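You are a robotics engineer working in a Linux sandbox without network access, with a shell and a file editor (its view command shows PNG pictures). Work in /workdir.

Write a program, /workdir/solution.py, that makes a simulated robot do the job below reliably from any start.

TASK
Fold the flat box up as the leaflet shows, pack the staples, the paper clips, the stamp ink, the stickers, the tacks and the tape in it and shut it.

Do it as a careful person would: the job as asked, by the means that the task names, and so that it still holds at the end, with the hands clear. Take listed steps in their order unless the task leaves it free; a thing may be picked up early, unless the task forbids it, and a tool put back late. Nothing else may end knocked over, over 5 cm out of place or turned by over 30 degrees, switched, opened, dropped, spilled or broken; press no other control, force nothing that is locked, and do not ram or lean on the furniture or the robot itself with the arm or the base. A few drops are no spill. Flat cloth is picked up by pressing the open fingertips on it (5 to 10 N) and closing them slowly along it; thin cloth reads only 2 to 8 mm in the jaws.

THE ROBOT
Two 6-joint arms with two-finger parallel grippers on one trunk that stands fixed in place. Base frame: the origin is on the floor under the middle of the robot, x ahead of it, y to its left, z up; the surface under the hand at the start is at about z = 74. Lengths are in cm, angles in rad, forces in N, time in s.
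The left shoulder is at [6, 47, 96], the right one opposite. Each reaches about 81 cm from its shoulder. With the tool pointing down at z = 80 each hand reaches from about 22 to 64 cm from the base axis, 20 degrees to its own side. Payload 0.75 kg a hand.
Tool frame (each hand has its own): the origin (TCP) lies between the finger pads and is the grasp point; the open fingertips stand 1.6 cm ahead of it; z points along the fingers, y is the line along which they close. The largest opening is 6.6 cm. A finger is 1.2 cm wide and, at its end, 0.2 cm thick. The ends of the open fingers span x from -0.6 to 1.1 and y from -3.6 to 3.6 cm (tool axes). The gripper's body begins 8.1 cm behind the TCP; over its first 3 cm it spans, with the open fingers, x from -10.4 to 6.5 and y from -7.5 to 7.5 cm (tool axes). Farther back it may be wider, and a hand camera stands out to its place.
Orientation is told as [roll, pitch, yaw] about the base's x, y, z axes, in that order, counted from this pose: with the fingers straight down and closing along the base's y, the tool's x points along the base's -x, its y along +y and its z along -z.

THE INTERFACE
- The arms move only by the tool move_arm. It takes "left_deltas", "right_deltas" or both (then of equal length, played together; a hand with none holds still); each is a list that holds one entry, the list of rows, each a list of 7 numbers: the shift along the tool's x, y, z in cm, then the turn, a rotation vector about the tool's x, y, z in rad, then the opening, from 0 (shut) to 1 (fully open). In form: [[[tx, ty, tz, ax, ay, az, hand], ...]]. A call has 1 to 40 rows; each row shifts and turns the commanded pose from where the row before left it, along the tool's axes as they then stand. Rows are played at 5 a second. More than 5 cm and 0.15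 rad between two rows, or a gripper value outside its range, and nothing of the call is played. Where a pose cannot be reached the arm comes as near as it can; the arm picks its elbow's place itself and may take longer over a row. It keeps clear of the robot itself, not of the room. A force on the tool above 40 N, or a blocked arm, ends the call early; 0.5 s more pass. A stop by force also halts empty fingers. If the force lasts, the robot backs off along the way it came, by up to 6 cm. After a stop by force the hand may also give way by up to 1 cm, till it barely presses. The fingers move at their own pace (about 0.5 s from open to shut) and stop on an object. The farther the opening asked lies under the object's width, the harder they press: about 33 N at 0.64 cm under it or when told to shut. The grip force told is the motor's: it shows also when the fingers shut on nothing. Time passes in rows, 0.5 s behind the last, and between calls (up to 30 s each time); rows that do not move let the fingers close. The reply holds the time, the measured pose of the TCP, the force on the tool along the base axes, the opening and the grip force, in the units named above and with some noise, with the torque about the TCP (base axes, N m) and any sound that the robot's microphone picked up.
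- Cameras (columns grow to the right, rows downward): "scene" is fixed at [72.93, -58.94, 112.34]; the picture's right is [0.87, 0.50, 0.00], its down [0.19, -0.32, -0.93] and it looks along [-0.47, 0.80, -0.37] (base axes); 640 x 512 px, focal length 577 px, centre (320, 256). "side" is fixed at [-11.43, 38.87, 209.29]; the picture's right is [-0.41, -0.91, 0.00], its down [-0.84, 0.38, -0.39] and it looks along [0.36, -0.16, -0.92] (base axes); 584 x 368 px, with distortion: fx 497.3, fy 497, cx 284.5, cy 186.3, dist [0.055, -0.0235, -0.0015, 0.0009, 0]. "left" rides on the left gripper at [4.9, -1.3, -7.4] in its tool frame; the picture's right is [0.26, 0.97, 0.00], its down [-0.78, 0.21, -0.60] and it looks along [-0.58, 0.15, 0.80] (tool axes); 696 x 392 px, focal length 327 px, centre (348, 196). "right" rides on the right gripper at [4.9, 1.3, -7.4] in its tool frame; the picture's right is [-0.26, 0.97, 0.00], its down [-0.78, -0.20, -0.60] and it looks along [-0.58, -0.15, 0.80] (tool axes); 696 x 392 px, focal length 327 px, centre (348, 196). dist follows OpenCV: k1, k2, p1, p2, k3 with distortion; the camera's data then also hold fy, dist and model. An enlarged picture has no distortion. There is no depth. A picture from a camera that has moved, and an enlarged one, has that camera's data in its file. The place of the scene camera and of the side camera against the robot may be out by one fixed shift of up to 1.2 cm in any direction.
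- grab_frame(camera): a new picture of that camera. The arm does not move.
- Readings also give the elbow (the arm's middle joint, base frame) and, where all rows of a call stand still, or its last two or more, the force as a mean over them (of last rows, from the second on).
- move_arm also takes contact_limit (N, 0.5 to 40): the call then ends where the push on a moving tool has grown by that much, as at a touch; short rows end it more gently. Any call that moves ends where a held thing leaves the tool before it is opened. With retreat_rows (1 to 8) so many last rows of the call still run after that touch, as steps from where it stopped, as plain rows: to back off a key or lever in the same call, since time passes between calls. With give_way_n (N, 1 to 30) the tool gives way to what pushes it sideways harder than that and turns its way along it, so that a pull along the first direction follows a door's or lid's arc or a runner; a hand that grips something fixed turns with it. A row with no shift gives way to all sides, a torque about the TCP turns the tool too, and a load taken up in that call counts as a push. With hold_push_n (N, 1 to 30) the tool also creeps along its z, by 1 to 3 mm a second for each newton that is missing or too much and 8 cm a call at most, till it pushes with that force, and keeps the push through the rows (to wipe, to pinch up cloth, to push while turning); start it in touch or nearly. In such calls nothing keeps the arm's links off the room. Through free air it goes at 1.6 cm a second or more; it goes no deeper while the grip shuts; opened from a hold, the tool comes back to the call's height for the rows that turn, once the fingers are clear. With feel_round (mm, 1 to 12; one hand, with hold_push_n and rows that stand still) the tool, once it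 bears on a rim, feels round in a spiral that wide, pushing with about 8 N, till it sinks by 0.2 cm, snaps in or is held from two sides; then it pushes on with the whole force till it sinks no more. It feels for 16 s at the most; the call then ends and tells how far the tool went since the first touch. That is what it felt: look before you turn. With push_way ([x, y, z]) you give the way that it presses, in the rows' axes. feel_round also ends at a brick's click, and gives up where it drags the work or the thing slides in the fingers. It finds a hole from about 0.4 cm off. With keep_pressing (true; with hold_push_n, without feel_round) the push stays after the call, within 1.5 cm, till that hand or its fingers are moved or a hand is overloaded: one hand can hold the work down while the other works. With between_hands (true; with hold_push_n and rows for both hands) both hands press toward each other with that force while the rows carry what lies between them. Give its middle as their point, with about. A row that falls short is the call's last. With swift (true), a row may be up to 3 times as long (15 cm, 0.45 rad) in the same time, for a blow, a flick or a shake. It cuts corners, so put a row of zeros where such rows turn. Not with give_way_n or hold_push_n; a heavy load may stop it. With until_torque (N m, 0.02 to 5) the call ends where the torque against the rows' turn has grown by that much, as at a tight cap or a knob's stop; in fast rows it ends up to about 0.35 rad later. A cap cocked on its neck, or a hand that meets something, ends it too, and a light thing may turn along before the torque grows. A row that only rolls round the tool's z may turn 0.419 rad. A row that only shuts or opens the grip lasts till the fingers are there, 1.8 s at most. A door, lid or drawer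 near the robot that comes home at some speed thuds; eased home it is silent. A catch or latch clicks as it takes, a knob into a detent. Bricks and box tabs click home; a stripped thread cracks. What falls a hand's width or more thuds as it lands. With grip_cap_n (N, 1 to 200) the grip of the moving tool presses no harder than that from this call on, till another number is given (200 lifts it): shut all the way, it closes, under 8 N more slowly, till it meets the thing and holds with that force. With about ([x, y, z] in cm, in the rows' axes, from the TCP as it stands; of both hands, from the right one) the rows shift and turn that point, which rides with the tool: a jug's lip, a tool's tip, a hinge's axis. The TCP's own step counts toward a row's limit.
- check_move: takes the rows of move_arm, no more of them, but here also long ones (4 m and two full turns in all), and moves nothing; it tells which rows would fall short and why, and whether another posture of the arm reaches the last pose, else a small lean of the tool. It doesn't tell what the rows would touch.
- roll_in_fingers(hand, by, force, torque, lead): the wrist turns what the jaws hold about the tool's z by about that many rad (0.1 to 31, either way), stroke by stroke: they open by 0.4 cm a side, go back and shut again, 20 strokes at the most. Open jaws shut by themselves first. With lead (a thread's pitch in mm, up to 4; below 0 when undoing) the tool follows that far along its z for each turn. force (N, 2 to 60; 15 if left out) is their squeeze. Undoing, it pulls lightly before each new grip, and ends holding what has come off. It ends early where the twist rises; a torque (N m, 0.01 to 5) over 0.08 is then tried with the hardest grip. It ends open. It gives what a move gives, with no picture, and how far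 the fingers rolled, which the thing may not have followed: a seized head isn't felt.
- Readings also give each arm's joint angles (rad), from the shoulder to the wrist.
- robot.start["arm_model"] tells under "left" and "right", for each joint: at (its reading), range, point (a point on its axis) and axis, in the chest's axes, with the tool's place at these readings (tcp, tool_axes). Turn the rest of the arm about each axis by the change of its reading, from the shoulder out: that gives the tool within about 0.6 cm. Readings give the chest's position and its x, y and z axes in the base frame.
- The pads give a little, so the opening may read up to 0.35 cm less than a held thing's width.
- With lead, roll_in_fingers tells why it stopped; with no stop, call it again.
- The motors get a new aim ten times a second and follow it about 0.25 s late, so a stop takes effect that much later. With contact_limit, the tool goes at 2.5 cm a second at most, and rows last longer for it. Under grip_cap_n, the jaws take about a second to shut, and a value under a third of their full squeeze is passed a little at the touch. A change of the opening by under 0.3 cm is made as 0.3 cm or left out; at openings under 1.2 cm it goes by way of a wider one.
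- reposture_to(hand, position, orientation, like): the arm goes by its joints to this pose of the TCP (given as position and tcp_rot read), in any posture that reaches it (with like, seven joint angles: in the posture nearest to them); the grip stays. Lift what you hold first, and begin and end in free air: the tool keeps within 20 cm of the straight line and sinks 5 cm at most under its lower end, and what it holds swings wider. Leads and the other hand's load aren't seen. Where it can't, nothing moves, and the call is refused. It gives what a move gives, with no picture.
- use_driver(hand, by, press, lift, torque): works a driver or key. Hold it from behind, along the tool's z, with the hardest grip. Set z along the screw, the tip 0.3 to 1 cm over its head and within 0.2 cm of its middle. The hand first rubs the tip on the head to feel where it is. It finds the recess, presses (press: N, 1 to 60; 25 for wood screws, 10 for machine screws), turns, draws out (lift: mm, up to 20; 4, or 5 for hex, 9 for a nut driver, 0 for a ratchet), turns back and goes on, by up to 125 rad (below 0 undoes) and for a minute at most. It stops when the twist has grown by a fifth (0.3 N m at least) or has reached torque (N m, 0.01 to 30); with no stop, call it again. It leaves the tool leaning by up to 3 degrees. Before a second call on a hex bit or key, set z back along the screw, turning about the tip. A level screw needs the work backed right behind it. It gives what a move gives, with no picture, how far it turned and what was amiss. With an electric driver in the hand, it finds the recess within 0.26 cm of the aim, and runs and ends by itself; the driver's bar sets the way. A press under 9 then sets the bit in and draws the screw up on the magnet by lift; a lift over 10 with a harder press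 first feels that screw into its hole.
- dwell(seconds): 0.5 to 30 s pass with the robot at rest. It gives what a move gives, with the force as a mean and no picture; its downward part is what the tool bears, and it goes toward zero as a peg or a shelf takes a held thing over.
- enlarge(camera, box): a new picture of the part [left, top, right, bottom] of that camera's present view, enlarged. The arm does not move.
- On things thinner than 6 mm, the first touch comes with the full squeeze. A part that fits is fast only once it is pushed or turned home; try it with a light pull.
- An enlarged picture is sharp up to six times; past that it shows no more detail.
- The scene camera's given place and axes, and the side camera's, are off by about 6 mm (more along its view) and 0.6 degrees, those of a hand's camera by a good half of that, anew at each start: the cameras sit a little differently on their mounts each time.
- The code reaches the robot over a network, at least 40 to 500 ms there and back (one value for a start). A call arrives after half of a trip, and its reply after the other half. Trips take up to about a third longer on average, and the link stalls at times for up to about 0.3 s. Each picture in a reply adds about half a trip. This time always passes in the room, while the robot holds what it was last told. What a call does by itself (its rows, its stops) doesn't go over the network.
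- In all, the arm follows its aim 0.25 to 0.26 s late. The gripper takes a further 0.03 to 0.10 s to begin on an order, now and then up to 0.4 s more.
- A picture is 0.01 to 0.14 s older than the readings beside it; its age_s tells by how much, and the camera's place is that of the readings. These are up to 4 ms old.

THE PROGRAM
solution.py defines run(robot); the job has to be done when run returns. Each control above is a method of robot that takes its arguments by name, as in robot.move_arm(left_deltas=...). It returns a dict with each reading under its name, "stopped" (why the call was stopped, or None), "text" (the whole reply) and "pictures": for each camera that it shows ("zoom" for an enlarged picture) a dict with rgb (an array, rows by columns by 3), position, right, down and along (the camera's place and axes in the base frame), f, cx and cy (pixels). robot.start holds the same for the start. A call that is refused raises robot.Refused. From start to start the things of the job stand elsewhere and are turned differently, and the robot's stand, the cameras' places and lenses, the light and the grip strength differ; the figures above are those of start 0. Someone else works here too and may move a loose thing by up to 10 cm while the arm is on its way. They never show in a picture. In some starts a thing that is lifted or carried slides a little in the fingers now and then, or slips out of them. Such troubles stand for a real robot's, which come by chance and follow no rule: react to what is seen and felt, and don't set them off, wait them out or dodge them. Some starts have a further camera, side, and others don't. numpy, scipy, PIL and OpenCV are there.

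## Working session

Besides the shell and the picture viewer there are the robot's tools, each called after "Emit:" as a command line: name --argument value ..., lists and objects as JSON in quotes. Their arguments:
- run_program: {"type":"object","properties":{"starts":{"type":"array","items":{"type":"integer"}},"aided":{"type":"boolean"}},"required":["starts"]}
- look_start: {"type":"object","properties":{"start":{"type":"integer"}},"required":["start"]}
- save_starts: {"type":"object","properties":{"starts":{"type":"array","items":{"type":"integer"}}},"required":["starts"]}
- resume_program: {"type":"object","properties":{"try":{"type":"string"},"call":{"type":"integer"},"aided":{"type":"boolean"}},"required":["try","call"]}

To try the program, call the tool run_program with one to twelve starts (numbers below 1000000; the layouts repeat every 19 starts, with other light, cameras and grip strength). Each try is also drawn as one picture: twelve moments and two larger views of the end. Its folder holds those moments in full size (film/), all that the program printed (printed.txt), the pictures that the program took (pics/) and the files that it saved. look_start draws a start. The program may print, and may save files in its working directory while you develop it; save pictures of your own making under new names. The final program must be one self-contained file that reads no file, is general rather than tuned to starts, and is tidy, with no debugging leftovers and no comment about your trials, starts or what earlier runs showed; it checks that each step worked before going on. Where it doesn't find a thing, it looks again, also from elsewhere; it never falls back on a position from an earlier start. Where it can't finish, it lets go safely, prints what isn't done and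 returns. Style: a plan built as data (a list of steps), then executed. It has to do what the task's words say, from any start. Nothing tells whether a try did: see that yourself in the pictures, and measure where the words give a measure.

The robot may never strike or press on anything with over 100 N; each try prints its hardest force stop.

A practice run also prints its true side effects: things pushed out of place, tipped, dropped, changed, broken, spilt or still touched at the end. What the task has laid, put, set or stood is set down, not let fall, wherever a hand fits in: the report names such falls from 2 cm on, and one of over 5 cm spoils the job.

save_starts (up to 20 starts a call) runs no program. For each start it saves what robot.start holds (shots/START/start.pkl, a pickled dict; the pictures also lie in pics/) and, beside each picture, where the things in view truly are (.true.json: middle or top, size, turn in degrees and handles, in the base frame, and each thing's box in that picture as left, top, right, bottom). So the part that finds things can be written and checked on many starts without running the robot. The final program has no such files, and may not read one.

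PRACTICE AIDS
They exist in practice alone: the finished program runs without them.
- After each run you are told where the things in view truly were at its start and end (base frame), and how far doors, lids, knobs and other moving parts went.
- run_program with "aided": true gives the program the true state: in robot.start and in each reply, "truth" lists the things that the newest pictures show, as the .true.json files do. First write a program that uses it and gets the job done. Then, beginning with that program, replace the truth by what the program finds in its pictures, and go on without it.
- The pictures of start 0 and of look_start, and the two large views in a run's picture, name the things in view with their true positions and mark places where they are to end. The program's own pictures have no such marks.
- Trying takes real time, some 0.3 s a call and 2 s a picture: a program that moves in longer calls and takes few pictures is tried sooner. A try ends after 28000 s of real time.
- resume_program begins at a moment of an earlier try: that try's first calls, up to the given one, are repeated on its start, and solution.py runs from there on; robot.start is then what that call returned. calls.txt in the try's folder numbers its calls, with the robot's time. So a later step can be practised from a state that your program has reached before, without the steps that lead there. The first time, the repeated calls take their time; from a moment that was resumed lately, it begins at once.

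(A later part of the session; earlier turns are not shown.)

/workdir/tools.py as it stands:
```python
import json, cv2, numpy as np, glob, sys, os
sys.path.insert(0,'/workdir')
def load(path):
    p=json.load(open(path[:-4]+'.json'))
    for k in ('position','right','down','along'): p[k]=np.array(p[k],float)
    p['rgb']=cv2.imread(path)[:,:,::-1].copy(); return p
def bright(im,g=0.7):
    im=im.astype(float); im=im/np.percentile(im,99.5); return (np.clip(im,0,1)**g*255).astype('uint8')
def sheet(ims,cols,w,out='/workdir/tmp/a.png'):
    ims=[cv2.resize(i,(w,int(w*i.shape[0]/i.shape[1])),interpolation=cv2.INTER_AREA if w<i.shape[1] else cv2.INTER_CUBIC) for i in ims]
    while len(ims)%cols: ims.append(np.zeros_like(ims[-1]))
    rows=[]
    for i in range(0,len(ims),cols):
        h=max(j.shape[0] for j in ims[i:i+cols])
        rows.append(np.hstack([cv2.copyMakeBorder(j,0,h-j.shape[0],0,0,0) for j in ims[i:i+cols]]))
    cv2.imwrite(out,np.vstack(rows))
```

```bash
cd /workdir && ls && ls runs | tail -30 && cat src/10_geometry.py src/20_arm.py
```

```text
build.sh
dev.py
exp.py
exp_fold.py
kit.py
last.sh
model.py
pics
runs
shots
solution.py
src
start0
tmp
tools.py
vis0.py
002_start13
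003_start11
004_start11
005_start11
006_start2
007_start13
008_start11
009_start13
010_start11
011_start11
012_start11
013_start11
014_start11
015_start11
016_start11
017_start11
018_start11
019_start11
020_start11
021_start11
022_start11
023_start11
import cv2
import numpy as np
from scipy import ndimage
from scipy.optimize import least_squares
from scipy.spatial.transform import Rotation

# ---------------------------------------------------------------- geometry

X, Y, Z = np.eye(3)
DOWN = np.diag([-1.0, 1.0, -1.0])


def unit(v):
    v = np.asarray(v, float)
    return v / np.linalg.norm(v)


def spin(vector):
    """Rotation matrix of a rotation vector."""
    x, y, z = vector
    angle = (x * x + y * y + z * z) ** 0.5
    if angle < 1e-9:
        return np.eye(3)
    k = np.array([[0, -z, y], [z, 0, -x], [-y, x, 0]]) / angle
    return np.eye(3) + np.sin(angle) * k + (1 - np.cos(angle)) * k @ k


def rot(axis, degrees):
    return spin(unit(axis) * np.radians(degrees))


def turn_of(matrix):
    return Rotation.from_matrix(matrix).as_rotvec()


def frame(along, across):
    """Tool axes with the fingers pointing along one way and closing across another."""
    z = unit(along)
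    y = unit(across - z * np.dot(across, z))
    return np.column_stack([np.cross(y, z), y, z])


# ---------------------------------------------------------------- the arms' kinematics

SHOULDER = {"left": np.array([6.0, 47.0, 96.0]), "right": np.array([6.0, -47.0, 96.0])}
HANDED = {"left": -1, "right": 1}
UPPER_ARM, FOREARM, HAND, CROOK = 30.594, 30.0, 19.97, 0.1974
LOWEST = np.array([-3.054, -1.815, 0.035, -3.054, -1.833, -3.054])
HIGHEST = np.array([3.054, 1.222, 3.107, 3.054, 2.199, 3.054])
FLANGE = np.array([[0.0, 0.0, 1.0], [0.0, 1.0, 0.0], [-1.0, 0.0, 0.0]])
TIP_X, TIP_Z, SPAN = 0.38, 1.55, 6.6


def links(side, q):
    """Tool point, tool axes, elbow and wrist at the joint angles q."""
    s = HANDED[side]
    axes = spin(Z * s * q[0]) @ spin(Y * q[1])
    elbow = SHOULDER[side] + axes @ [6.0, 0.0, 30.0]
    axes = axes @ spin(Y * (q[2] - np.pi / 2))
    wrist = elbow + axes[:, 0] * FOREARM
    axes = axes @ spin(X * s * q[3]) @ spin(Y * q[4]) @ spin(X * s * q[5]) @ FLANGE
    return wrist + HAND * axes[:, 2], axes, elbow, wrist


def forward(side, q):
    return links(side, q)[:2]


def postures(side, point, axes):
    """Both sets of joint angles that give a tool pose; none where it is too far."""
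    s = HANDED[side]
    w = point - HAND * axes[:, 2] - SHOULDER[side]
    far = np.linalg.norm(w)
    if not 5 < far < UPPER_ARM + FOREARM - 0.02:
        return []
    waist = np.arctan2(w[1], w[0])
    lift = np.arccos(w[2] / far) - np.arccos((UPPER_ARM ** 2 + far ** 2 - FOREARM ** 2) / (2 * UPPER_ARM * far))
    bend = np.pi - np.arccos((UPPER_ARM ** 2 + FOREARM ** 2 - far ** 2) / (2 * UPPER_ARM * FOREARM))
    m = (spin(Z * waist) @ spin(Y * (lift + bend - np.pi / 2))).T @ axes @ FLANGE.T
    pitch = np.arccos(np.clip(m[0, 0], -1, 1))
    return [np.array([s * waist, lift - CROOK, bend + CROOK, s * np.arctan2(k * m[1, 0], -k * m[2, 0]),
                      k * pitch, s * np.arctan2(k * m[0, 1], k * m[0, 2])]) for k in (1, -1)]


def nearest_posture(side, point, axes, like):
    found = postures(side, point, axes)
    return min(found, key=lambda q: np.abs(q - like).sum()) if found else None


def within_limits(q, margin=0.0):
    return q is not None and bool(np.all(q > LOWEST + margin) and np.all(q < HIGHEST - margin))


def by_tip(point, axes, across=0.0):
    """Tool pose that puts the fingers' end, so far off the middle, at a point."""
    return np.asarray(point, float) - axes @ [TIP_X, across, TIP_Z], axes


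# ---------------------------------------------------------------- moving an arm

class Trouble(Exception):
    """A step did not work out."""


class Arm:
    """One arm, moved in true coordinates: joint offsets, sag and friction are made up for."""

    def __init__(self, rig, side):
        self.rig, self.side = rig, side
        self.offset = np.zeros(6)
        self.mount = np.zeros(6)
        self.trim = np.zeros(6)
        self.way = np.zeros(6)
        self.opening = SPAN
        self.adrift = True
        self.aim = self.read()
        self.goal = self.joints()

    def reading(self, name):
        return self.rig.last[f"{self.side}_{name}"]

    def read(self):
        axes = Rotation.from_euler("xyz", self.reading("tcp_rot")).as_matrix() @ DOWN
        return np.array(self.reading("position"), float), axes

    def joints(self):
        return np.delete(np.array(self.reading("joint angles"), float), 2) + self.offset

    def pose(self):
        return forward(self.side, self.joints())

    def lag(self, q, way):
        """How far the joints stay behind their aim, under gravity and friction."""
        point, _, elbow, wrist = links(self.side, q)
        out = [np.hypot(*(p - SHOULDER[self.side])[:2]) for p in (elbow, wrist, point)]
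        load = 0.105 * out[0] + 0.08 * out[1] + 0.035 * out[2]
        sag = np.array([0, 2.3 * load, 5, 0, 0, 0])
        friction = np.array([5, 5 + 1.05 * load, 8, 3, 2.5, 5])
        return (way * friction - sag) / 1000 - self.trim

    def rows(self, joint_path, openings):
        """The rows that take the arm through these true joint angles."""
        rows = []
        for q, opening in zip(joint_path, openings):
            self.way = np.clip(self.way + (q - self.goal) / 0.002, -1, 1)
            point, axes = forward(self.side, np.clip(q - self.offset + self.lag(q, self.way), LOWEST + 0.003, HIGHEST - 0.003))
            shift, turn = point - self.aim[0], turn_of(self.aim[1].T @ axes)
            parts = int(max(np.linalg.norm(shift) / 4.9, np.linalg.norm(turn) / 0.148)) + 1
            for part in range(parts):
                now = self.aim[1] @ spin(turn * part / parts)
                rows.append([*map(float, now.T @ shift / parts), *map(float, turn / parts), float(np.clip(opening / SPAN, 0, 1))])
            self.aim, self.goal, self.opening = (point, axes), q, opening
        return rows

    def track(self, poses, step, turn, start=None):
        """Joint angles and openings along straight lines through poses (point, axes[, opening])."""
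        q, opening = self.goal if start is None else start, self.opening
        point, axes = forward(self.side, q)
        path, openings = [], []
        for pose in poses:
            wide = pose[2] if len(pose) > 2 else opening
            shift, twist = pose[0] - point, turn_of(axes.T @ pose[1])
            parts = int(max(np.linalg.norm(shift) / step, np.linalg.norm(twist) / turn) - 1e-6) + 1
            for share in np.arange(1, parts + 1) / parts:
                q = nearest_posture(self.side, point + share * shift, axes @ spin(share * twist), q)
                if not within_limits(q):
                    raise Trouble(f"the {self.side} hand cannot reach {np.round(pose[0])}")
                path.append(q)
                openings.append(opening + share * (wide - opening))
            point, axes, opening = pose[0], pose[1], wide
        return path, openings

    def play(self, path, openings, **options):
        return self.rig.play({self: self.rows(path, openings)}, **options)

    def move(self, *poses, step=2.5, turn=0.11, **options):
        return self.play(*self.track(poses, step, turn), **options)

    def swing(self, q, opening=None, **options):
        """Goes to joint angles by the straight way in joint space."""
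        opening = self.opening if opening is None else opening
        path, last = [], forward(self.side, self.goal)
        for share in np.linspace(0, 1, 121)[1:]:
            here = self.goal + share * (q - self.goal)
            point, axes = forward(self.side, here)
            if share == 1 or np.linalg.norm(point - last[0]) > 3.2 or np.linalg.norm(turn_of(last[1].T @ axes)) > 0.105:
                path.append(here)
                last = point, axes
        return self.play(path, [opening] * len(path), **options)

    def posture_for(self, poses):
        """The joint angles at the first pose from which all the others can be passed through, or None."""
        found = []
        for q in postures(self.side, *poses[0][:2]):
            try:
                path = self.track(poses, 4.0, 0.2, q)[0]
            except Trouble:
                continue
            if all(within_limits(p, 0.09) for p in path) and min(abs(p[4]) for p in path) > 0.12:
                found.append(q)
        return max(found, key=lambda q: q[4]) if found else None

    def effort(self, poses):
        """How far the joints have to turn to begin a path; infinite if it cannot be followed."""
        q = self.posture_for(poses)
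        return np.inf if q is None else np.abs(q - self.goal).max() + 10 * (q[4] < 0)

    def begin(self, poses, opening, height):
        """Goes over at a safe height to above the first pose of a path."""
        above = [np.r_[poses[0][0][:2], max(height, poses[0][0][2])], poses[0][1]]
        q = self.posture_for([above, *poses])
        if q is None:
            raise Trouble(f"the {self.side} hand cannot work at {np.round(poses[0][0])}")
        self.rise(height)
        self.swing(q, opening, grip_cap_n=200)
        if self.adrift:
            self.rezero()

    def rise(self, height):
        lack = height - forward(self.side, self.goal)[0][2]
        if lack > 0.5:
            self.shift(Z * lack)

    def shift(self, by, **options):
        point, axes = forward(self.side, self.goal)
        return self.move((point + by, axes), **options)

    def grip(self, opening, **options):
        return self.play([self.goal], [opening], **options)

    def give(self):
        """How soft the arm is here, against its stiffness at half reach."""
        return max(0.8, (np.hypot(*(forward(self.side, self.goal)[0] - SHOULDER[self.side])[:2]) / 36) ** 2)

    def miss(self):
        return self.pose()[0] - forward(self.side, self.goal)[0]

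    def settle(self, tolerance=0.12, tries=3):
        """In free air: corrects the aim until the hand is where it should be."""
        for _ in range(tries):
            wanted = self.goal - self.joints()
            if np.linalg.norm(self.miss()) < tolerance and np.abs(wanted).max() < 0.012:
                break
            self.trim -= np.clip(wanted, -0.03, 0.03)
            self.way = np.where(np.abs(wanted) > 0.003, np.sign(wanted), self.way)
            self.play([self.goal], [self.opening])

    def resync(self):
        """After a stop the aim is where the arm has got to."""
        self.goal, self.aim, self.way = self.joints(), self.read(), np.zeros(6)
        self.adrift = True

    def rezero(self):
        """In free air: tells the controller outright where the aim is."""
        turned = Rotation.from_matrix(self.aim[1] @ DOWN).as_euler("xyz")
        self.rig.last = self.rig.robot.reposture_to(hand=self.side, position=self.aim[0].tolist(), orientation=turned.tolist(),
                                                    like=list(self.reading("joint angles")))
        self.adrift = False

    def picture(self):
        """The hand camera's picture with the joint readings at which it was taken."""
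        view = View(self.rig.robot.grab_frame(camera=self.side)["pictures"][self.side])
        view.joints = self.joints() - self.offset
        view.opening = self.reading("opening")
        view.point, view.axes = self.camera(view.joints)
        return view

    def camera(self, joints, offset=None, mount=None):
        offset = self.offset if offset is None else offset
        mount = self.mount if mount is None else mount
        point, axes = forward(self.side, joints + offset)
        place, turned = self.rig.hand_camera[self.side]
        return point + axes @ (place + mount[:3]), axes @ spin(mount[3:]) @ turned


class Rig:
    """The robot, its newest readings and its two arms."""

    def __init__(self, robot):
        self.robot, self.last = robot, robot.start
        self.left, self.right = Arm(self, "left"), Arm(self, "right")
        self.hand_camera = {}
        for arm in (self.left, self.right):
            view, (point, axes) = View(robot.start["pictures"][arm.side]), arm.read()
            self.hand_camera[arm.side] = axes.T @ (view.point - point), axes.T @ view.axes

    def play(self, rows, **options):
        """Plays rows of one or both arms; tells whether all of them were reached."""
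        count = max(len(r) for r in rows.values())
        for arm, own in rows.items():
            own += [[0.0] * 6 + [own[-1][6]]] * (count - len(own))
        for first in range(0, count, 40):
            deltas = {f"{arm.side}_deltas": [own[first:first + 40]] for arm, own in rows.items()}
            self.last = self.robot.move_arm(**deltas, **options)
            if self.last["stopped"] or "out of reach" in self.last["text"]:
                for arm in rows:
                    arm.resync()
                return False
        return True

    def picture(self, camera):
        return View(self.robot.grab_frame(camera=camera)["pictures"][camera])
```

```bash
cd /workdir && cat src/30_view.py src/40_blank.py src/60_folding.py
```

```text
# ---------------------------------------------------------------- pictures

class View:
    """A picture and the camera that took it."""

    def __init__(self, picture):
        self.rgb = np.asarray(picture["rgb"])
        self.point = np.array(picture["position"], float)
        u, _, v = np.linalg.svd(np.column_stack([picture[k] for k in ("right", "down", "along")]))
        self.axes = u @ v
        self.focal = np.array([picture["f"], picture.get("fy") or picture["f"]], float)
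        self.centre = np.array([picture["cx"], picture["cy"]], float) - 0.5
        self.dist = np.zeros(5) if picture.get("dist") is None else np.resize(np.array(picture["dist"], float), 5)
        smooth = cv2.GaussianBlur(self.rgb.astype(np.float32), (0, 0), 0.8)
        total = smooth.sum(2)
        self.light = total / np.percentile(total, 90)
        self.warmth = (smooth[..., 0] - smooth[..., 2]) / (total + 10)

    def project(self, points, camera=None):
        point, axes = camera or (self.point, self.axes)
        local = (points - point) @ axes
        flat = local[..., :2] / np.maximum(local[..., 2:], 0.5)
        if self.dist.any():
            k1, k2, p1, p2, k3 = self.dist
            x, y = flat[..., 0], flat[..., 1]
            r2 = np.minimum(x * x + y * y, 1.0)
            k = 1 + r2 * (k1 + r2 * (k2 + r2 * k3))
            flat = np.stack([x * k + 2 * p1 * x * y + p2 * (r2 + 2 * x * x), y * k + p1 * (r2 + 2 * y * y) + 2 * p2 * x * y], -1)
        return flat * self.focal + self.centre

    def sample(self, image, pixels):
        return ndimage.map_coordinates(image, [pixels[..., 1], pixels[..., 0]], order=1, cval=np.nan)

    def ahead(self, points):
        return (points - self.point) @ self.axes[:, 2] > 2


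# ---------------------------------------------------------------- the box

# The box's own axes: x across it (to its right side), y from the front wall to the lid, z up,
# from the middle of its underside. Each panel: its parent, a point and the way of its crease, its outline.
CARD = 0.3


def mirrored(half):
    return half + [(-x, y) for x, y in half[::-1]]


PANELS = {
    "base": (None, None, None, mirrored([(10.15, -8.65), (10.15, 8.65)])),
    "front wall": ("base", (0, -8.65), (-1, 0), mirrored([(10.3, -14.05), (10.3, -8.65)])),
    "wall top": ("front wall", (0, -14.05), (-1, 0), mirrored([(9.9, -14.65), (9.9, -14.05)])),
    "inner wall": ("wall top", (0, -14.65), (-1, 0),
                   mirrored([(3.8, -19.8), (4.0, -20.1), (7.2, -20.1), (7.4, -19.8), (9.6, -19.8), (9.9, -14.65)])),
    "back wall": ("base", (0, 8.65), (1, 0), mirrored([(10.2, 8.65), (10.2, 14.05)])),
    "lid": ("back wall", (0, 14.05), (1, 0), mirrored([(9.8, 14.05), (9.8, 30.45)])),
    "lid flap": ("lid", (0, 30.45), (1, 0), mirrored([(9.25, 30.45), (8.1, 34.95)])),
}
SIDE = [(10.15, -8.4), (15.5, -8.4), (15.5, 8.4), (10.15, 8.4)]
EAR = [(10.45, 8.4), (15.3, 8.4), (15.3, 12.4), (14.35, 14.36), (10.45, 14.36)]
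WING = [(9.8, 14.7), (10.6, 14.9), (11.6, 15.5), (12.5, 16.5), (13.5, 18), (14.25, 19.65), (14.25, 28), (9.8, 29.75)]
for hand, s in HANDED.items():
    PANELS[f"{hand} side"] = ("base", (s * 10.15, 0), (0, -s), [(s * x, y) for x, y in SIDE][::s])
    PANELS[f"{hand} lid wing"] = ("lid", (s * 9.7, 0), (0, -s), [(s * x, y) for x, y in WING][::s])
    for end, t in (("front", -1), ("back", 1)):
        PANELS[f"{hand} {end} ear"] = (f"{hand} side", (0, t * 8.25), (t, 0), [(s * x, t * y) for x, y in EAR][::s * t])


def blank_outline(step=0.6):
    """Points along the flat blank's rim, and their outward normals."""
    shapes = [np.array(panel[3], np.float32) for panel in PANELS.values()]
    points, normals = [], []
    for shape in shapes:
        for a, b in zip(shape, np.roll(shape, -1, 0)):
            length = np.linalg.norm(b - a)
            count = int(length / step) if length > 0.8 else 0
            normal = np.array([b[1] - a[1], a[0] - b[0]]) / length
            for share in (np.arange(count) + 0.5) / max(count, 1):
                point = a + share * (b - a)
                if all(cv2.pointPolygonTest(other, tuple(map(float, point + normal * out)), False) < 0
                       for other in shapes for out in (0.15, 0.5, 0.8)):
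                    points.append([*point, CARD])
                    normals.append([*normal, 0])
    return np.array(points), np.array(normals)


RIM, RIM_NORMALS = blank_outline()


class Box:
    """Where the box stands and how far each crease is bent."""

    def __init__(self, x, y, z, yaw):
        self.origin, self.yaw = np.array([x, y, z], float), yaw
        self.bend = dict.fromkeys(list(PANELS)[1:], 0.0)

    @property
    def axes(self):
        return rot(Z, self.yaw)

    def at(self, *point):
        return self.origin + np.squeeze(np.array(point, float)) @ self.axes.T

    def place(self, pose):
        """A pose in the box's axes, told in the robot's."""
        return (self.at(pose[0]), self.axes @ pose[1], *pose[2:])


def rim_matches(view, points, normals, camera, reach):
    """Where the card ends in a picture near each given rim point: which were found, pixels, pixel normals."""
    pixels = view.project(points, camera)
    way = view.project(points + 0.1 * normals, camera) - pixels
    way /= np.linalg.norm(way, axis=1)[:, None] + 1e-9
    steps = np.arange(-reach - 4, reach + 4.01, 0.5)
    line = pixels[:, None] + steps[:, None] * way[:, None]
    warmth, light = view.sample(view.warmth, line), view.sample(view.light, line)
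    drop = np.nan_to_num((warmth[:, 4:-12] - warmth[:, 12:-4]) * (np.minimum(light[:, :-16], light[:, 16:]) > 0.42))
    best, rows = drop.argmax(1), np.arange(len(points))
    near = best[:, None] + 7 + np.arange(-4, 5)
    weight = np.clip(np.nan_to_num(warmth[:, :-2] - warmth[:, 2:])[rows[:, None], near], 0, None) ** 2 + 1e-12
    along = (steps[near + 1] * weight).sum(1) / weight.sum(1)
    found = (drop[rows, best] > 0.06) & ((points - camera[0]) @ camera[1][:, 2] > 3)
    return found, pixels + along[:, None] * way, way


def lock_on_blank(view, box):
    """Matches the blank's rim in a hand camera's picture whose place is known only roughly."""
    points, normals = box.at(RIM), RIM_NORMALS @ box.axes.T
    change = np.zeros(6)

    def camera(x):
        return view.point + x[:3], spin(x[3:]) @ view.axes

    for reach in (45, 30, 20, 12, 6, 4):
        found, pixels, way = rim_matches(view, points, normals, camera(change), reach)

        def misfit(x):
            gaps = ((view.project(points[found], camera(x)) - pixels[found]) * way[found]).sum(1)
            return np.r_[gaps, x[:3] * 0.5, x[3:] * 5]

        change = least_squares(misfit, change, loss="cauchy", f_scale=max(0.5, reach / 6)).x
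    good = np.flatnonzero(found)[np.abs(misfit(change)[:-6]) < 0.8]
    return RIM[good], pixels[good], way[good]


def calibrate(arm, box, matches, box_is_known):
    """Finds the arm's joint offsets and camera mount, and the blank's place, from matched rims."""
    start = np.r_[arm.offset, arm.mount, box.origin, box.yaw]
    firm = 100.0 if box_is_known else 0.0
    spread = np.r_[0.02, 0.015, 0.015, 0.05, 0.05, 0.05, [0.3] * 3, [0.006] * 3]

    def misfit(x):
        blank = Box(*x[12:])
        gaps = [((view.project(blank.at(rim), arm.camera(view.joints, x[:6], x[6:12])) - pixels) * way).sum(1)
                for view, (rim, pixels, way) in matches]
        return np.r_[np.concatenate(gaps) * 0.3, x[:12] / spread, (x[12:] - start[12:]) * (firm + np.array([0.05, 0.05, 3, 0.05]))]

    x = least_squares(misfit, start, loss="soft_l1", f_scale=1.0, x_scale=np.r_[spread, 1, 1, 1, 1]).x
    arm.goal = arm.goal + x[:6] - arm.offset
    arm.offset, arm.mount, box.origin, box.yaw = x[:6], x[6:12], x[12:15], x[15]
    return np.median(np.abs(misfit(x)[:-16])) / 0.3


# ---------------------------------------------------------------- folding flaps

def rest_after(angle):
    """Where a crease springs back to after it has been bent so far."""
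    return max(0.0, 0.6 * (angle - 14))


def cos(degrees):
    return np.cos(np.radians(degrees))


def sin(degrees):
    return np.sin(np.radians(degrees))


class Flap:
    """A flap that rises from a panel lying on the table, and one place along its crease to work at."""

    def __init__(self, box, crease, out, width, knuckle=0.0, lead=0.0):
        self.box, self.width, self.knuckle, self.lead = box, width, knuckle, lead
        self.hinge, self.out = np.array([*crease, CARD / 2]), np.array([*out, 0.0])
        self.sense = 1

    def point(self, out, height):
        return np.r_[(self.hinge + out * self.out)[:2], height]

    def edge(self, angle, short=0.0):
        """How far out and how high the flap's free edge is at an angle."""
        radius, angle = self.width - short, angle + self.lead
        return np.array([radius * cos(angle) + self.knuckle * cos(angle / 2),
                         radius * sin(angle) + self.knuckle * sin(angle / 2) + CARD / 2])

    def hand(self, place, lean, across=0.0, opening=None):
        """The pose with the fingers' end at (out, height), leaning over the parent panel; across > 0 means the inner finger."""
        axes = rot(np.cross(self.out, Z), lean) @ frame(-Z, -self.sense * self.out)
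        pose = self.box.place(by_tip(self.point(*place), axes, self.sense * across))
        return pose if opening is None else (*pose, opening)

    def choose_sense(self, arm, lean):
        def effort(sense):
            self.sense = sense
            return arm.effort([self.hand((self.width / 2, 12), 0), self.hand((self.width / 2, 0), -5), self.hand((-3, 1.5), lean)])

        self.sense = min((1, -1), key=effort)


def prise(arm, flap, angle, lean=46):
    """One finger holds the parent panel down, the other grips the flap's edge and levers it up; tells whether it held."""
    reach, height = flap.edge(angle)
    wide = min(reach + 1.0, 6.55) if angle < 15 else 6.55
    flat = height < 0.9 and not flap.lead

    def outer(out, z, tilt, *opening):
        return flap.hand((reach + out, z), tilt, -wide / 2, *opening)

    flap.choose_sense(arm, lean)
    arm.begin([outer(1.2, 1.0, -7)], wide, flap.box.origin[2] + 12)
    arm.move(outer(0.9, 1.0, -7), outer(0.8, 0.5, -7))
    arm.settle()
    give = arm.give()
    touch = -0.15 * give if flat else 0.35
    arm.move(outer(0.8, touch, -7), outer(-0.7, touch, -7), step=0.4)
    say('drag', arm, flap.box); DBG and arm.picture()
    out = -0.7 + np.clip(arm.miss() @ (flap.box.axes @ flap.out), 0, 0.6)
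    depth, first = 0.6 * give, -3.5 if flat else -1.0
    for _ in range(3):
        arm.move(outer(out, -depth, first), step=0.4)
        say('press', arm, flap.box)
        push = arm.reading("contact_force")[2]
        if push > 15:
            break
        depth += (20 - max(push, 5)) / 35 * give
    arm.grip(0, grip_cap_n=12)
    say('close', arm, flap.box)
    arm.move(outer(out, -depth, -0.8), turn=0.007)
    say('level', arm, flap.box); DBG and arm.picture()
    held = arm.reading("opening")
    if held > reach - 0.6:
        inner = np.array([reach + out - (wide + held) / 2, 0.1 - depth])
        pivot, rise, radius = np.array([reach - held, CARD / 2]), height - CARD / 2, np.hypot(reach, height - CARD / 2)
        path = []
        for tilt in np.linspace(0, lean, 7)[1:]:
            across = np.array([cos(tilt), sin(tilt)])
            base = pivot + rise * np.array([-sin(tilt), cos(tilt)])
            gap = -base @ across + np.sqrt(max((base @ across) ** 2 - base @ base + radius ** 2, 0))
            path.append(flap.hand(inner, tilt, gap / 2))
        arm.move(*path, turn=0.147)
        say('tilt', arm, flap.box)
        held = arm.reading("grip_force") > 4 and arm.reading("opening") > gap - 0.8
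        inner[1] = 0.3
        arm.move(flap.hand(inner, lean, SPAN / 2, SPAN), step=0.5, grip_cap_n=200)
        arm.move(flap.hand(inner + [-1.0, 3.0], lean - 15, SPAN / 2), flap.hand(inner + [-1.0, 10.0], 0, SPAN / 2))
    else:
        held = False
        arm.shift(Z * (depth + 1.5))
    arm.rise(flap.box.origin[2] + 12)
    return held


def bend_over(arm, flap, angle, to):
    """Takes a raised flap by its faces, bends it over to an angle and lets it come back."""
    reach, height = flap.edge(angle)
    deep = min(1.7, height - 0.75)
    wide = min(deep / np.tan(np.radians(angle)) + 2.2, 6.5)
    flap.choose_sense(arm, 50)
    start = flap.hand((reach + 0.8, height - deep), 0, -wide / 2)
    arm.begin([start], wide, flap.box.origin[2] + 12)
    arm.move(start)
    arm.settle()
    arm.grip(0, grip_cap_n=12)
    say('close', arm, flap.box)
    arm.move(*[flap.hand(flap.edge(a) - [0, deep], 0, -deep / np.tan(np.radians(a)) / 2 - 0.1) for a in np.linspace(angle + 5, 90, 6)], step=0.5)
    say('fork', arm, flap.box)
    held = 0.1 < arm.reading("opening") < 1.2

    def pinch(a, slack=None):
        lean = min(a - 90 + (4 if slack is None else 0), 50)
        gap = CARD if slack is None else CARD / cos(a - 90 - lean) + deep * sin(a - 90 - lean) + slack
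        return flap.hand(flap.edge(a, deep) + [0, 0.1], lean, (CARD - gap) / 2, None if slack is None else gap)

    if held:
        arm.move(*[pinch(a) for a in (105, 120, min(to, 136))], turn=0.1)
        say('fold', arm, flap.box)
        if to > 140:
            arm.move(*[pinch(a, 0.0) for a in np.linspace(150, to, 3)], step=0.4)
            say('over', arm, flap.box)
        arm.move(*[pinch(a, 0.7) for a in np.linspace(to, rest_after(to), 7)[1:]], step=1.0)
    arm.grip(3.5, grip_cap_n=200)
    arm.rise(flap.box.origin[2] + 12)
    return held


def turn_ear(arm, box, s, t, to=150):
    """Pinches an ear of a raised side (s: left -1, right 1; t: front -1, back 1) and turns it in."""
    def pose(angle, sense, height=3.2):
        point = np.array([s * (10.15 - 4.3 * sin(angle)), t * (8.25 + 4.3 * cos(angle)), height])
        return box.place(by_tip(point, rot(Z, s * t * angle) @ frame(-Z, sense * X)))

    sense = min((1, -1), key=lambda k: arm.effort([pose(a, k) for a in np.linspace(0, to, 5)]))
    path = [pose(a, sense, 3.0) for a in np.arange(10, to + 1, 10)]
    start = pose(0, sense)
    arm.begin([start, *path], 4.5, box.origin[2] + 12)
    arm.move(start)
    arm.grip(0)
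    held = arm.reading("opening") > 0.1
    if held:
        arm.move(*path, turn=0.147)
        say('ear', arm, box)
        arm.move(*[pose(a, sense) for a in np.linspace(to, rest_after(to), 7)[1:]], turn=0.147)
    arm.grip(3.0)
    arm.rise(box.origin[2] + 12)
    return held


def slide_box(arm, box, s, x, y, yaw):
    """Takes a raised side (s: left -1, right 1) by its faces and slides the box to a new place."""
    def pose(share, sense):
        there = Box(*(box.origin + share * (np.array([x, y, box.origin[2]]) - box.origin)), box.yaw + share * (yaw - box.yaw))
        return there.place(by_tip((s * 10.15, 2.0, 3.4), frame(-Z, sense * X)))

    sense = min((1, -1), key=lambda k: arm.effort([pose(0, k), pose(1, k)]))
    arm.begin([pose(0, sense), pose(1, sense)], 4.5, box.origin[2] + 12)
    arm.move(pose(0, sense))
    arm.grip(0)
    held = arm.reading("opening") > 0.1
    if held:
        arm.move(*[pose(share, sense) for share in (0.25, 0.5, 0.75, 1)], step=1.2, turn=0.04)
        box.origin[:2], box.yaw = (x, y), yaw
    arm.grip(3.5)
    arm.rise(box.origin[2] + 12)
    return held
```

```bash
cd /workdir && cat dev.py exp.py build.sh last.sh; cat model.py; cat runs/023_start11/log.txt
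```

```text
# ---- dev helpers
import pickle, time
np.set_printoptions(precision=2,suppress=True,linewidth=220)
def log(*a):
    with open('log.txt','a') as f: print(*a,file=f)
TRUTH={}; LAST={}
SHORT={'front wall':'FW','wall top':'WT','inner wall':'IW','back wall':'BW','lid':'LID','lid flap':'FLAP','left side':'LS','right side':'RS','left front ear':'LFE','right front ear':'RFE','left back ear':'LBE','right back ear':'RBE','left lid wing':'LW','right lid wing':'RW'}
def truth(r):
    for t in r.get('truth') or []: TRUTH[t['name']]=t
    return {t['name']:t for t in r.get('truth') or []}
def true_box(r):
    truth(r); t=TRUTH['flat box']; yaw=t['yaw']
    ps=[(t2['pivot'],PANELS[n[9:]][1]) for n,t2 in truth(r).items() if n[9:] in ('front wall','back wall','left side','right side') ]
    if ps and abs(t['tilt'])<2:
        ys=[]
        for P,p in ps:
            d=np.array(P[:2])-t['centre'][:2]; ys.append((np.degrees(np.arctan2(d[1],d[0])-np.arctan2(p[1],p[0]))-yaw+180)%360-180)
        yaw+=np.clip(np.mean(ys),-0.5,0.5)
    b=Box(t['centre'][0],t['centre'][1],74.0,yaw)
    for n,t2 in TRUTH.items():
        if 'now' in t2: b.bend[n[9:]]=t2['now']
    return b
def say(tag,arm,box=None):
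    r=arm.rig.last; T=truth(r); p,R=arm.pose(); tip=p+R@[TIP_X,0,TIP_Z]
    if box is not None: tip=box.axes.T@(tip-box.origin)
    b=T.get('flat box'); extra=[l for l in r['text'].split('\n') if not l.startswith(('t:','left_','right_','chest','left joints','right joints'))]
    D=arm.rig.robot; n=''
    if isinstance(D,Dev): D.mark(); n=f'#{D.n} '
    log(f"{n}{tag} t={r['t']:.0f} {arm.side[0]} tip={tip} miss={np.round(arm.miss(),1)} F={np.round(arm.reading('contact_force')).astype(int)} o={arm.reading('opening'):.2f}/{arm.reading('grip_force'):.0f}",
        b and f"box={b['centre'][0]},{b['centre'][1]},{b['yaw']:.0f},{b['tilt']:.0f}",' '.join(f"{SHORT[n[9:]]}={t['now']:.0f}" for n,t in T.items() if 'now' in t and abs(t['now']-LAST.get(n,0))>0.9),*['>>'+e[:150] for e in extra])
    for n,t in T.items():
        if 'now' in t and abs(t['now']-LAST.get(n,0))>0.9: LAST[n]=t['now']
def zoom(rig,cam,P,half):
    v=View(rig.robot.start['pictures'][cam]); u=v.project(np.array(P,float)); H,W=v.rgb.shape[:2]
    w=half*v.focal[0]/((np.array(P)-v.point)@v.axes[:,2]); h=w*H/W
    u=np.clip(u,[w,h],[W-w,H-h])
    return rig.robot.enlarge(camera=cam,box=[int(max(0,u[0]-w)),int(max(0,u[1]-h)),int(min(W,u[0]+w)),int(min(H,u[1]+h))])['pictures']['zoom']['rgb']
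def save_state(rig,name='state.pkl',**more):
    pickle.dump(dict(arms={a.side:{k:v for k,v in a.__dict__.items() if k!='rig'} for a in (rig.left,rig.right)},cam=rig.hand_camera,**more),open(name,'wb'))
def load_state(robot,path):
    S=pickle.load(open('/workdir/runs/'+path,'rb'))
    rig=Rig.__new__(Rig); rig.robot,rig.last,rig.hand_camera=robot,robot.start,S['cam']
    for side in ('left','right'):
        a=Arm.__new__(Arm); a.__dict__.update(S['arms'][side]); a.rig=rig; setattr(rig,side,a)
    box=Box(0,0,0,0); box.__dict__.update(S['box'])
    return rig,box,S
import copy, glob as _glob
class Dev:
    """Counts calls and keeps the program's state after each, for resuming."""
    def __init__(s,robot,n=0): s.__dict__.update(r=robot,n=n,keep={},states={},rig=None)
    def __getattr__(s,k):
        f=getattr(s.r,k)
        if k in ('start','Refused'): return f
        def g(**a):
            s.snap(); s.n+=1; s.fresh=True
            return f(**a)
        return g
    def snap(s): pass
    def mark(s):
        rig=s.rig
        s.states[s.n]=pickle.dumps(dict(arms={a.side:{k:v for k,v in a.__dict__.items() if k!='rig'} for a in (rig.left,rig.right)},cam=rig.hand_camera,
            keep={k:(v.__dict__ if isinstance(v,Box) else v) for k,v in s.keep.items()},truth=TRUTH))
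        pickle.dump(s.states,open('states.pkl','wb'))
def resume(robot,tr,n):
    S=pickle.loads(pickle.load(open(_glob.glob(f'/workdir/runs/{tr}*/states.pkl')[0],'rb'))[n])
    D=Dev(robot,n); rig=Rig.__new__(Rig); rig.robot,rig.last,rig.hand_camera=D,robot.start,S['cam']; D.rig=rig
    for side in ('left','right'):
        a=Arm.__new__(Arm); a.__dict__.update(S['arms'][side]); a.rig=rig; setattr(rig,side,a)
    box=Box(0,0,0,0); box.__dict__.update(S['keep']['box']); D.keep=dict(S['keep'],box=box); TRUTH.update(S['truth'])
    return rig,box
def sync(rig):
    K=rig.robot.keep; tb=true_box(rig.last); box=K['box']
    box.origin=K['T'][0]+K['T'][1]@(tb.origin-K['T'][2]); box.yaw=tb.yaw+K['T'][3]; box.bend=tb.bend
def tie(rig,box):
    tb=true_box(rig.last); rig.robot.keep.update(box=box,T=(box.origin.copy(),rot(Z,box.yaw-tb.yaw),tb.origin.copy(),box.yaw-tb.yaw))
DBG=True
def angle_of(box,name):
    return box.bend[name]+(box.bend['wall top'] if name=='inner wall' else 0)
def raise_flap(rig,box,name,flap,to):
    L=rig.left
    for i in range(4):
        a=angle_of(box,name)
        if a>17: break
        ok=prise(L,flap,a); say(f'prise {name} {ok}',L,box); sync(rig)
        globals()['DBG']=False
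    if angle_of(box,name)<15: raise SystemExit
    ok=bend_over(L,flap,angle_of(box,name),to); say(f'bend {name} {ok}',L,box); sync(rig)
def run(robot):
    rig,box=resume(robot,'020',76); L=rig.left; robot=rig.robot; sync(rig); L.adrift=False
    raise_flap(rig,box,'right side',Flap(box,(10.15,0),(1,0),5.35),136)
    for s,t in ((-1,-1),(1,-1),(1,1),(-1,1)):
        ok=turn_ear(L,box,s,t); say(f'ear {ok}',L,box); sync(rig)
    raise_flap(rig,box,'inner wall',Flap(box,(0,-14.05),(0,-1),5.15,knuckle=0.6),170)
    rig.picture('scene')
#!/bin/bash
cd /workdir; cat src/*.py dev.py exp.py > solution.py; python3 -c "import solution"
#!/bin/bash
# usage: last.sh [cols] [width] -> prints log of the newest run and makes tmp/a.png of its pictures
d=$(ls -d /workdir/runs/* | tail -1); echo $d; cut -c1-260 $d/log.txt; tail -1 $d/printed.txt
python3 - $d $1 $2 <<'P'
import sys; sys.path.insert(0,'/workdir')
from tools import *
fs=[f for f in sorted(glob.glob(sys.argv[1]+'/pics/*.png')) if '/000_' not in f]
if fs: sheet([bright(cv2.imread(f)) for f in fs],int(sys.argv[2]) if len(sys.argv)>2 else 3,int(sys.argv[3]) if len(sys.argv)>3 else 480)
P
def mirror(half): return half+[(-u,v) for u,v in half[::-1]]
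PANELS={
 'base':(None,None,None,mirror([(10.15,-8.65),(10.15,8.65)])),
 'front wall':('base',(0,-8.65),(-1,0),mirror([(10.3,-14.05),(10.3,-8.65)])),
 'wall top':('front wall',(0,-14.05),(-1,0),mirror([(9.9,-14.65),(9.9,-14.05)])),
 'inner wall':('wall top',(0,-14.65),(-1,0),mirror([(3.8,-19.8),(4.0,-20.1),(7.2,-20.1),(7.4,-19.8),(9.6,-19.8),(9.9,-14.65)])),
 'back wall':('base',(0,8.65),(1,0),mirror([(10.2,8.65),(10.2,14.05)])),
 'lid':('back wall',(0,14.05),(1,0),mirror([(9.8,14.05),(9.8,30.45)])),
 'lid flap':('lid',(0,30.45),(1,0),mirror([(9.25,30.45),(8.1,34.95)])),
}
for n,s in (('left',-1),('right',1)):
    PANELS[n+' side']=('base',(s*10.15,0),(0,-s),[(s*u,v) for u,v in [(10.15,-8.4),(15.5,-8.4),(15.5,8.4),(10.15,8.4)]][::s])
    for e,t in (('front',-1),('back',1)):
        PANELS[f'{n} {e} ear']=(n+' side',(0,t*8.25),(t,0),[(s*u,t*v) for u,v in [(10.45,8.4),(15.3,8.4),(15.3,12.4),(14.35,14.36),(10.45,14.36)]][::s*t])
    PANELS[n+' lid wing']=('lid',(s*9.7,0),(0,-s),[(s*u,v) for u,v in [(9.8,14.7),(10.6,14.9),(11.6,15.5),(12.5,16.5),(13.5,18),(14.25,19.65),(14.25,28),(9.8,29.75)]][::s])
def panel_frames(ang):
    T={'base':(np.eye(3),np.zeros(3))}
    for n,(par,piv,ax,_) in PANELS.items():
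        if par is None: continue
        R=rot(ax+(0,),ang.get(n,0.)); p=np.array(piv+(0.,)); Rp,tp=T[par]
        T[n]=(Rp@R,tp+Rp@(p-R@p))
    return T
#80 drag t=170 l tip=[11.91 -0.05  0.51] miss=[ 0.2 -0.1  0.4] F=[ 4 -1  1] o=6.40/1 box=38.1,24.8,0,0 
#82 press t=172 l tip=[11.93 -0.04  0.19] miss=[ 0.1 -0.   1.2] F=[-5  3 10] o=6.25/0 box=38.1,24.8,0,0 
#83 press t=173 l tip=[12.05 -0.05  0.26] miss=[ 0.2 -0.1  1.8] F=[-13   7  26] o=6.18/0 box=38.1,24.8,0,0 
#84 close t=179 l tip=[12.33 -0.04  0.22] miss=[ 0.4 -0.   1.8] F=[-4  4 26] o=5.59/9 box=38.2,24.8,0,0 
#85 level t=181 l tip=[12.33 -0.08  0.32] miss=[ 0.4 -0.1  2. ] F=[-5  3 18] o=5.59/10 box=38.2,24.8,0,0 RS=3
#87 tilt t=185 l tip=[11.32 -0.61  1.18] miss=[ 0.3 -0.6  0.9] F=[-1  0 10] o=1.85/0 box=39.2,24.4,1,0 RS=0 LS=80
#89 prise right side False t=189 l tip=[11.25 -0.04 10.19] miss=[-0.1 -0.  -0.1] F=[-3  2  0] o=6.59/0 box=39.0,24.4,1,0 
#95 drag t=197 l tip=[12.04  0.1   0.58] miss=[0.4 0.1 0.5] F=[ 4 -1  0] o=6.59/0 box=38.8,24.4,1,0 
#96 press t=199 l tip=[12.15 -0.02  0.24] miss=[ 0.1 -0.   1.3] F=[-4  2 11] o=6.47/0 box=38.7,24.5,1,0 
#97 press t=200 l tip=[12.27 -0.03  0.24] miss=[ 0.2 -0.   1.8] F=[-11   6  24] o=6.44/0 box=38.7,24.5,1,0 
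#98 close t=206 l tip=[12.49 -0.07  0.23] miss=[ 0.5 -0.1  1.8] F=[-5  4 23] o=5.74/10 box=38.9,24.4,1,0 
#99 level t=208 l tip=[12.54 -0.09  0.38] miss=[ 0.5 -0.1  2.1] F=[-3  2 16] o=5.74/10 box=38.9,24.4,1,0 RS=3
#100 tilt t=210 l tip=[11.6  -0.52  1.5 ] miss=[ 0.5 -0.5  1.2] F=[-3  1 13] o=2.77/0 box=39.8,24.1,1,0 RS=0
#102 prise right side False t=214 l tip=[11.39  0.11 10.37] miss=[-0.   0.1  0.1] F=[-3  1  0] o=6.59/0 box=39.6,24.2,1,0 
#105 drag t=220 l tip=[11.84  0.05  0.52] miss=[0.2 0.1 0.5] F=[ 4 -1 -1] o=6.59/0 box=39.3,24.2,1,0 
#106 press t=221 l tip=[11.93  0.07  0.26] miss=[0.1 0.1 1.3] F=[-4  2 12] o=6.44/0 box=39.2,24.2,1,0 
#107 press t=222 l tip=[12.    0.08  0.26] miss=[0.2 0.1 1.8] F=[-15   9  25] o=6.36/0 box=39.2,24.2,1,0 
#108 close t=228 l tip=[12.33  0.07  0.17] miss=[0.5 0.1 1.7] F=[-5  4 23] o=5.66/9 box=39.3,24.2,1,0 
#109 level t=230 l tip=[12.38  0.09  0.34] miss=[0.6 0.1 2.1] F=[-4  3 16] o=5.62/10 box=39.3,24.2,1,0 RS=3
#110 tilt t=233 l tip=[11.31 -0.43  1.56] miss=[ 0.4 -0.4  1.2] F=[-4  2 14] o=2.77/0 box=40.0,24.0,1,0 RS=0
#112 prise right side False t=237 l tip=[11.23  0.05 10.39] miss=[-0.1  0.1  0.1] F=[-2  0  0] o=6.59/0 box=39.9,24.0,1,0 
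#116 drag t=244 l tip=[12.2   0.07  0.47] miss=[0.5 0.1 0.4] F=[ 5 -2  0] o=6.59/0 box=39.9,24.0,1,0 
#117 press t=245 l tip=[12.4   0.03  0.19] miss=[0.2 0.  1.3] F=[-6  2 12] o=6.47/0 box=39.9,24.0,1,0 
#118 press t=246 l tip=[12.52  0.01  0.23] miss=[0.3 0.  1.8] F=[-13   9  26] o=6.40/0 box=39.9,24.0,1,0 
#119 close t=252 l tip=[12.79 -0.01  0.15] miss=[ 0.6 -0.   1.7] F=[-7  5 24] o=5.74/10 box=40.1,24.0,1,0 
#120 level t=254 l tip=[12.81 -0.09  0.33] miss=[ 0.6 -0.1  2.1] F=[-4  3 16] o=5.74/10 box=40.1,24.0,1,0 RS=3
#121 tilt t=258 l tip=[11.21 -0.62  0.55] miss=[ 0.  -0.6  0.2] F=[1 0 2] o=0.00/1 box=41.0,23.6,2,0 RS=0
#123 prise right side False t=262 l tip=[11.58 -0.03 10.13] miss=[-0.  -0.  -0.2] F=[-3  1  0] o=6.59/0 box=40.9,23.7,2,0 
```

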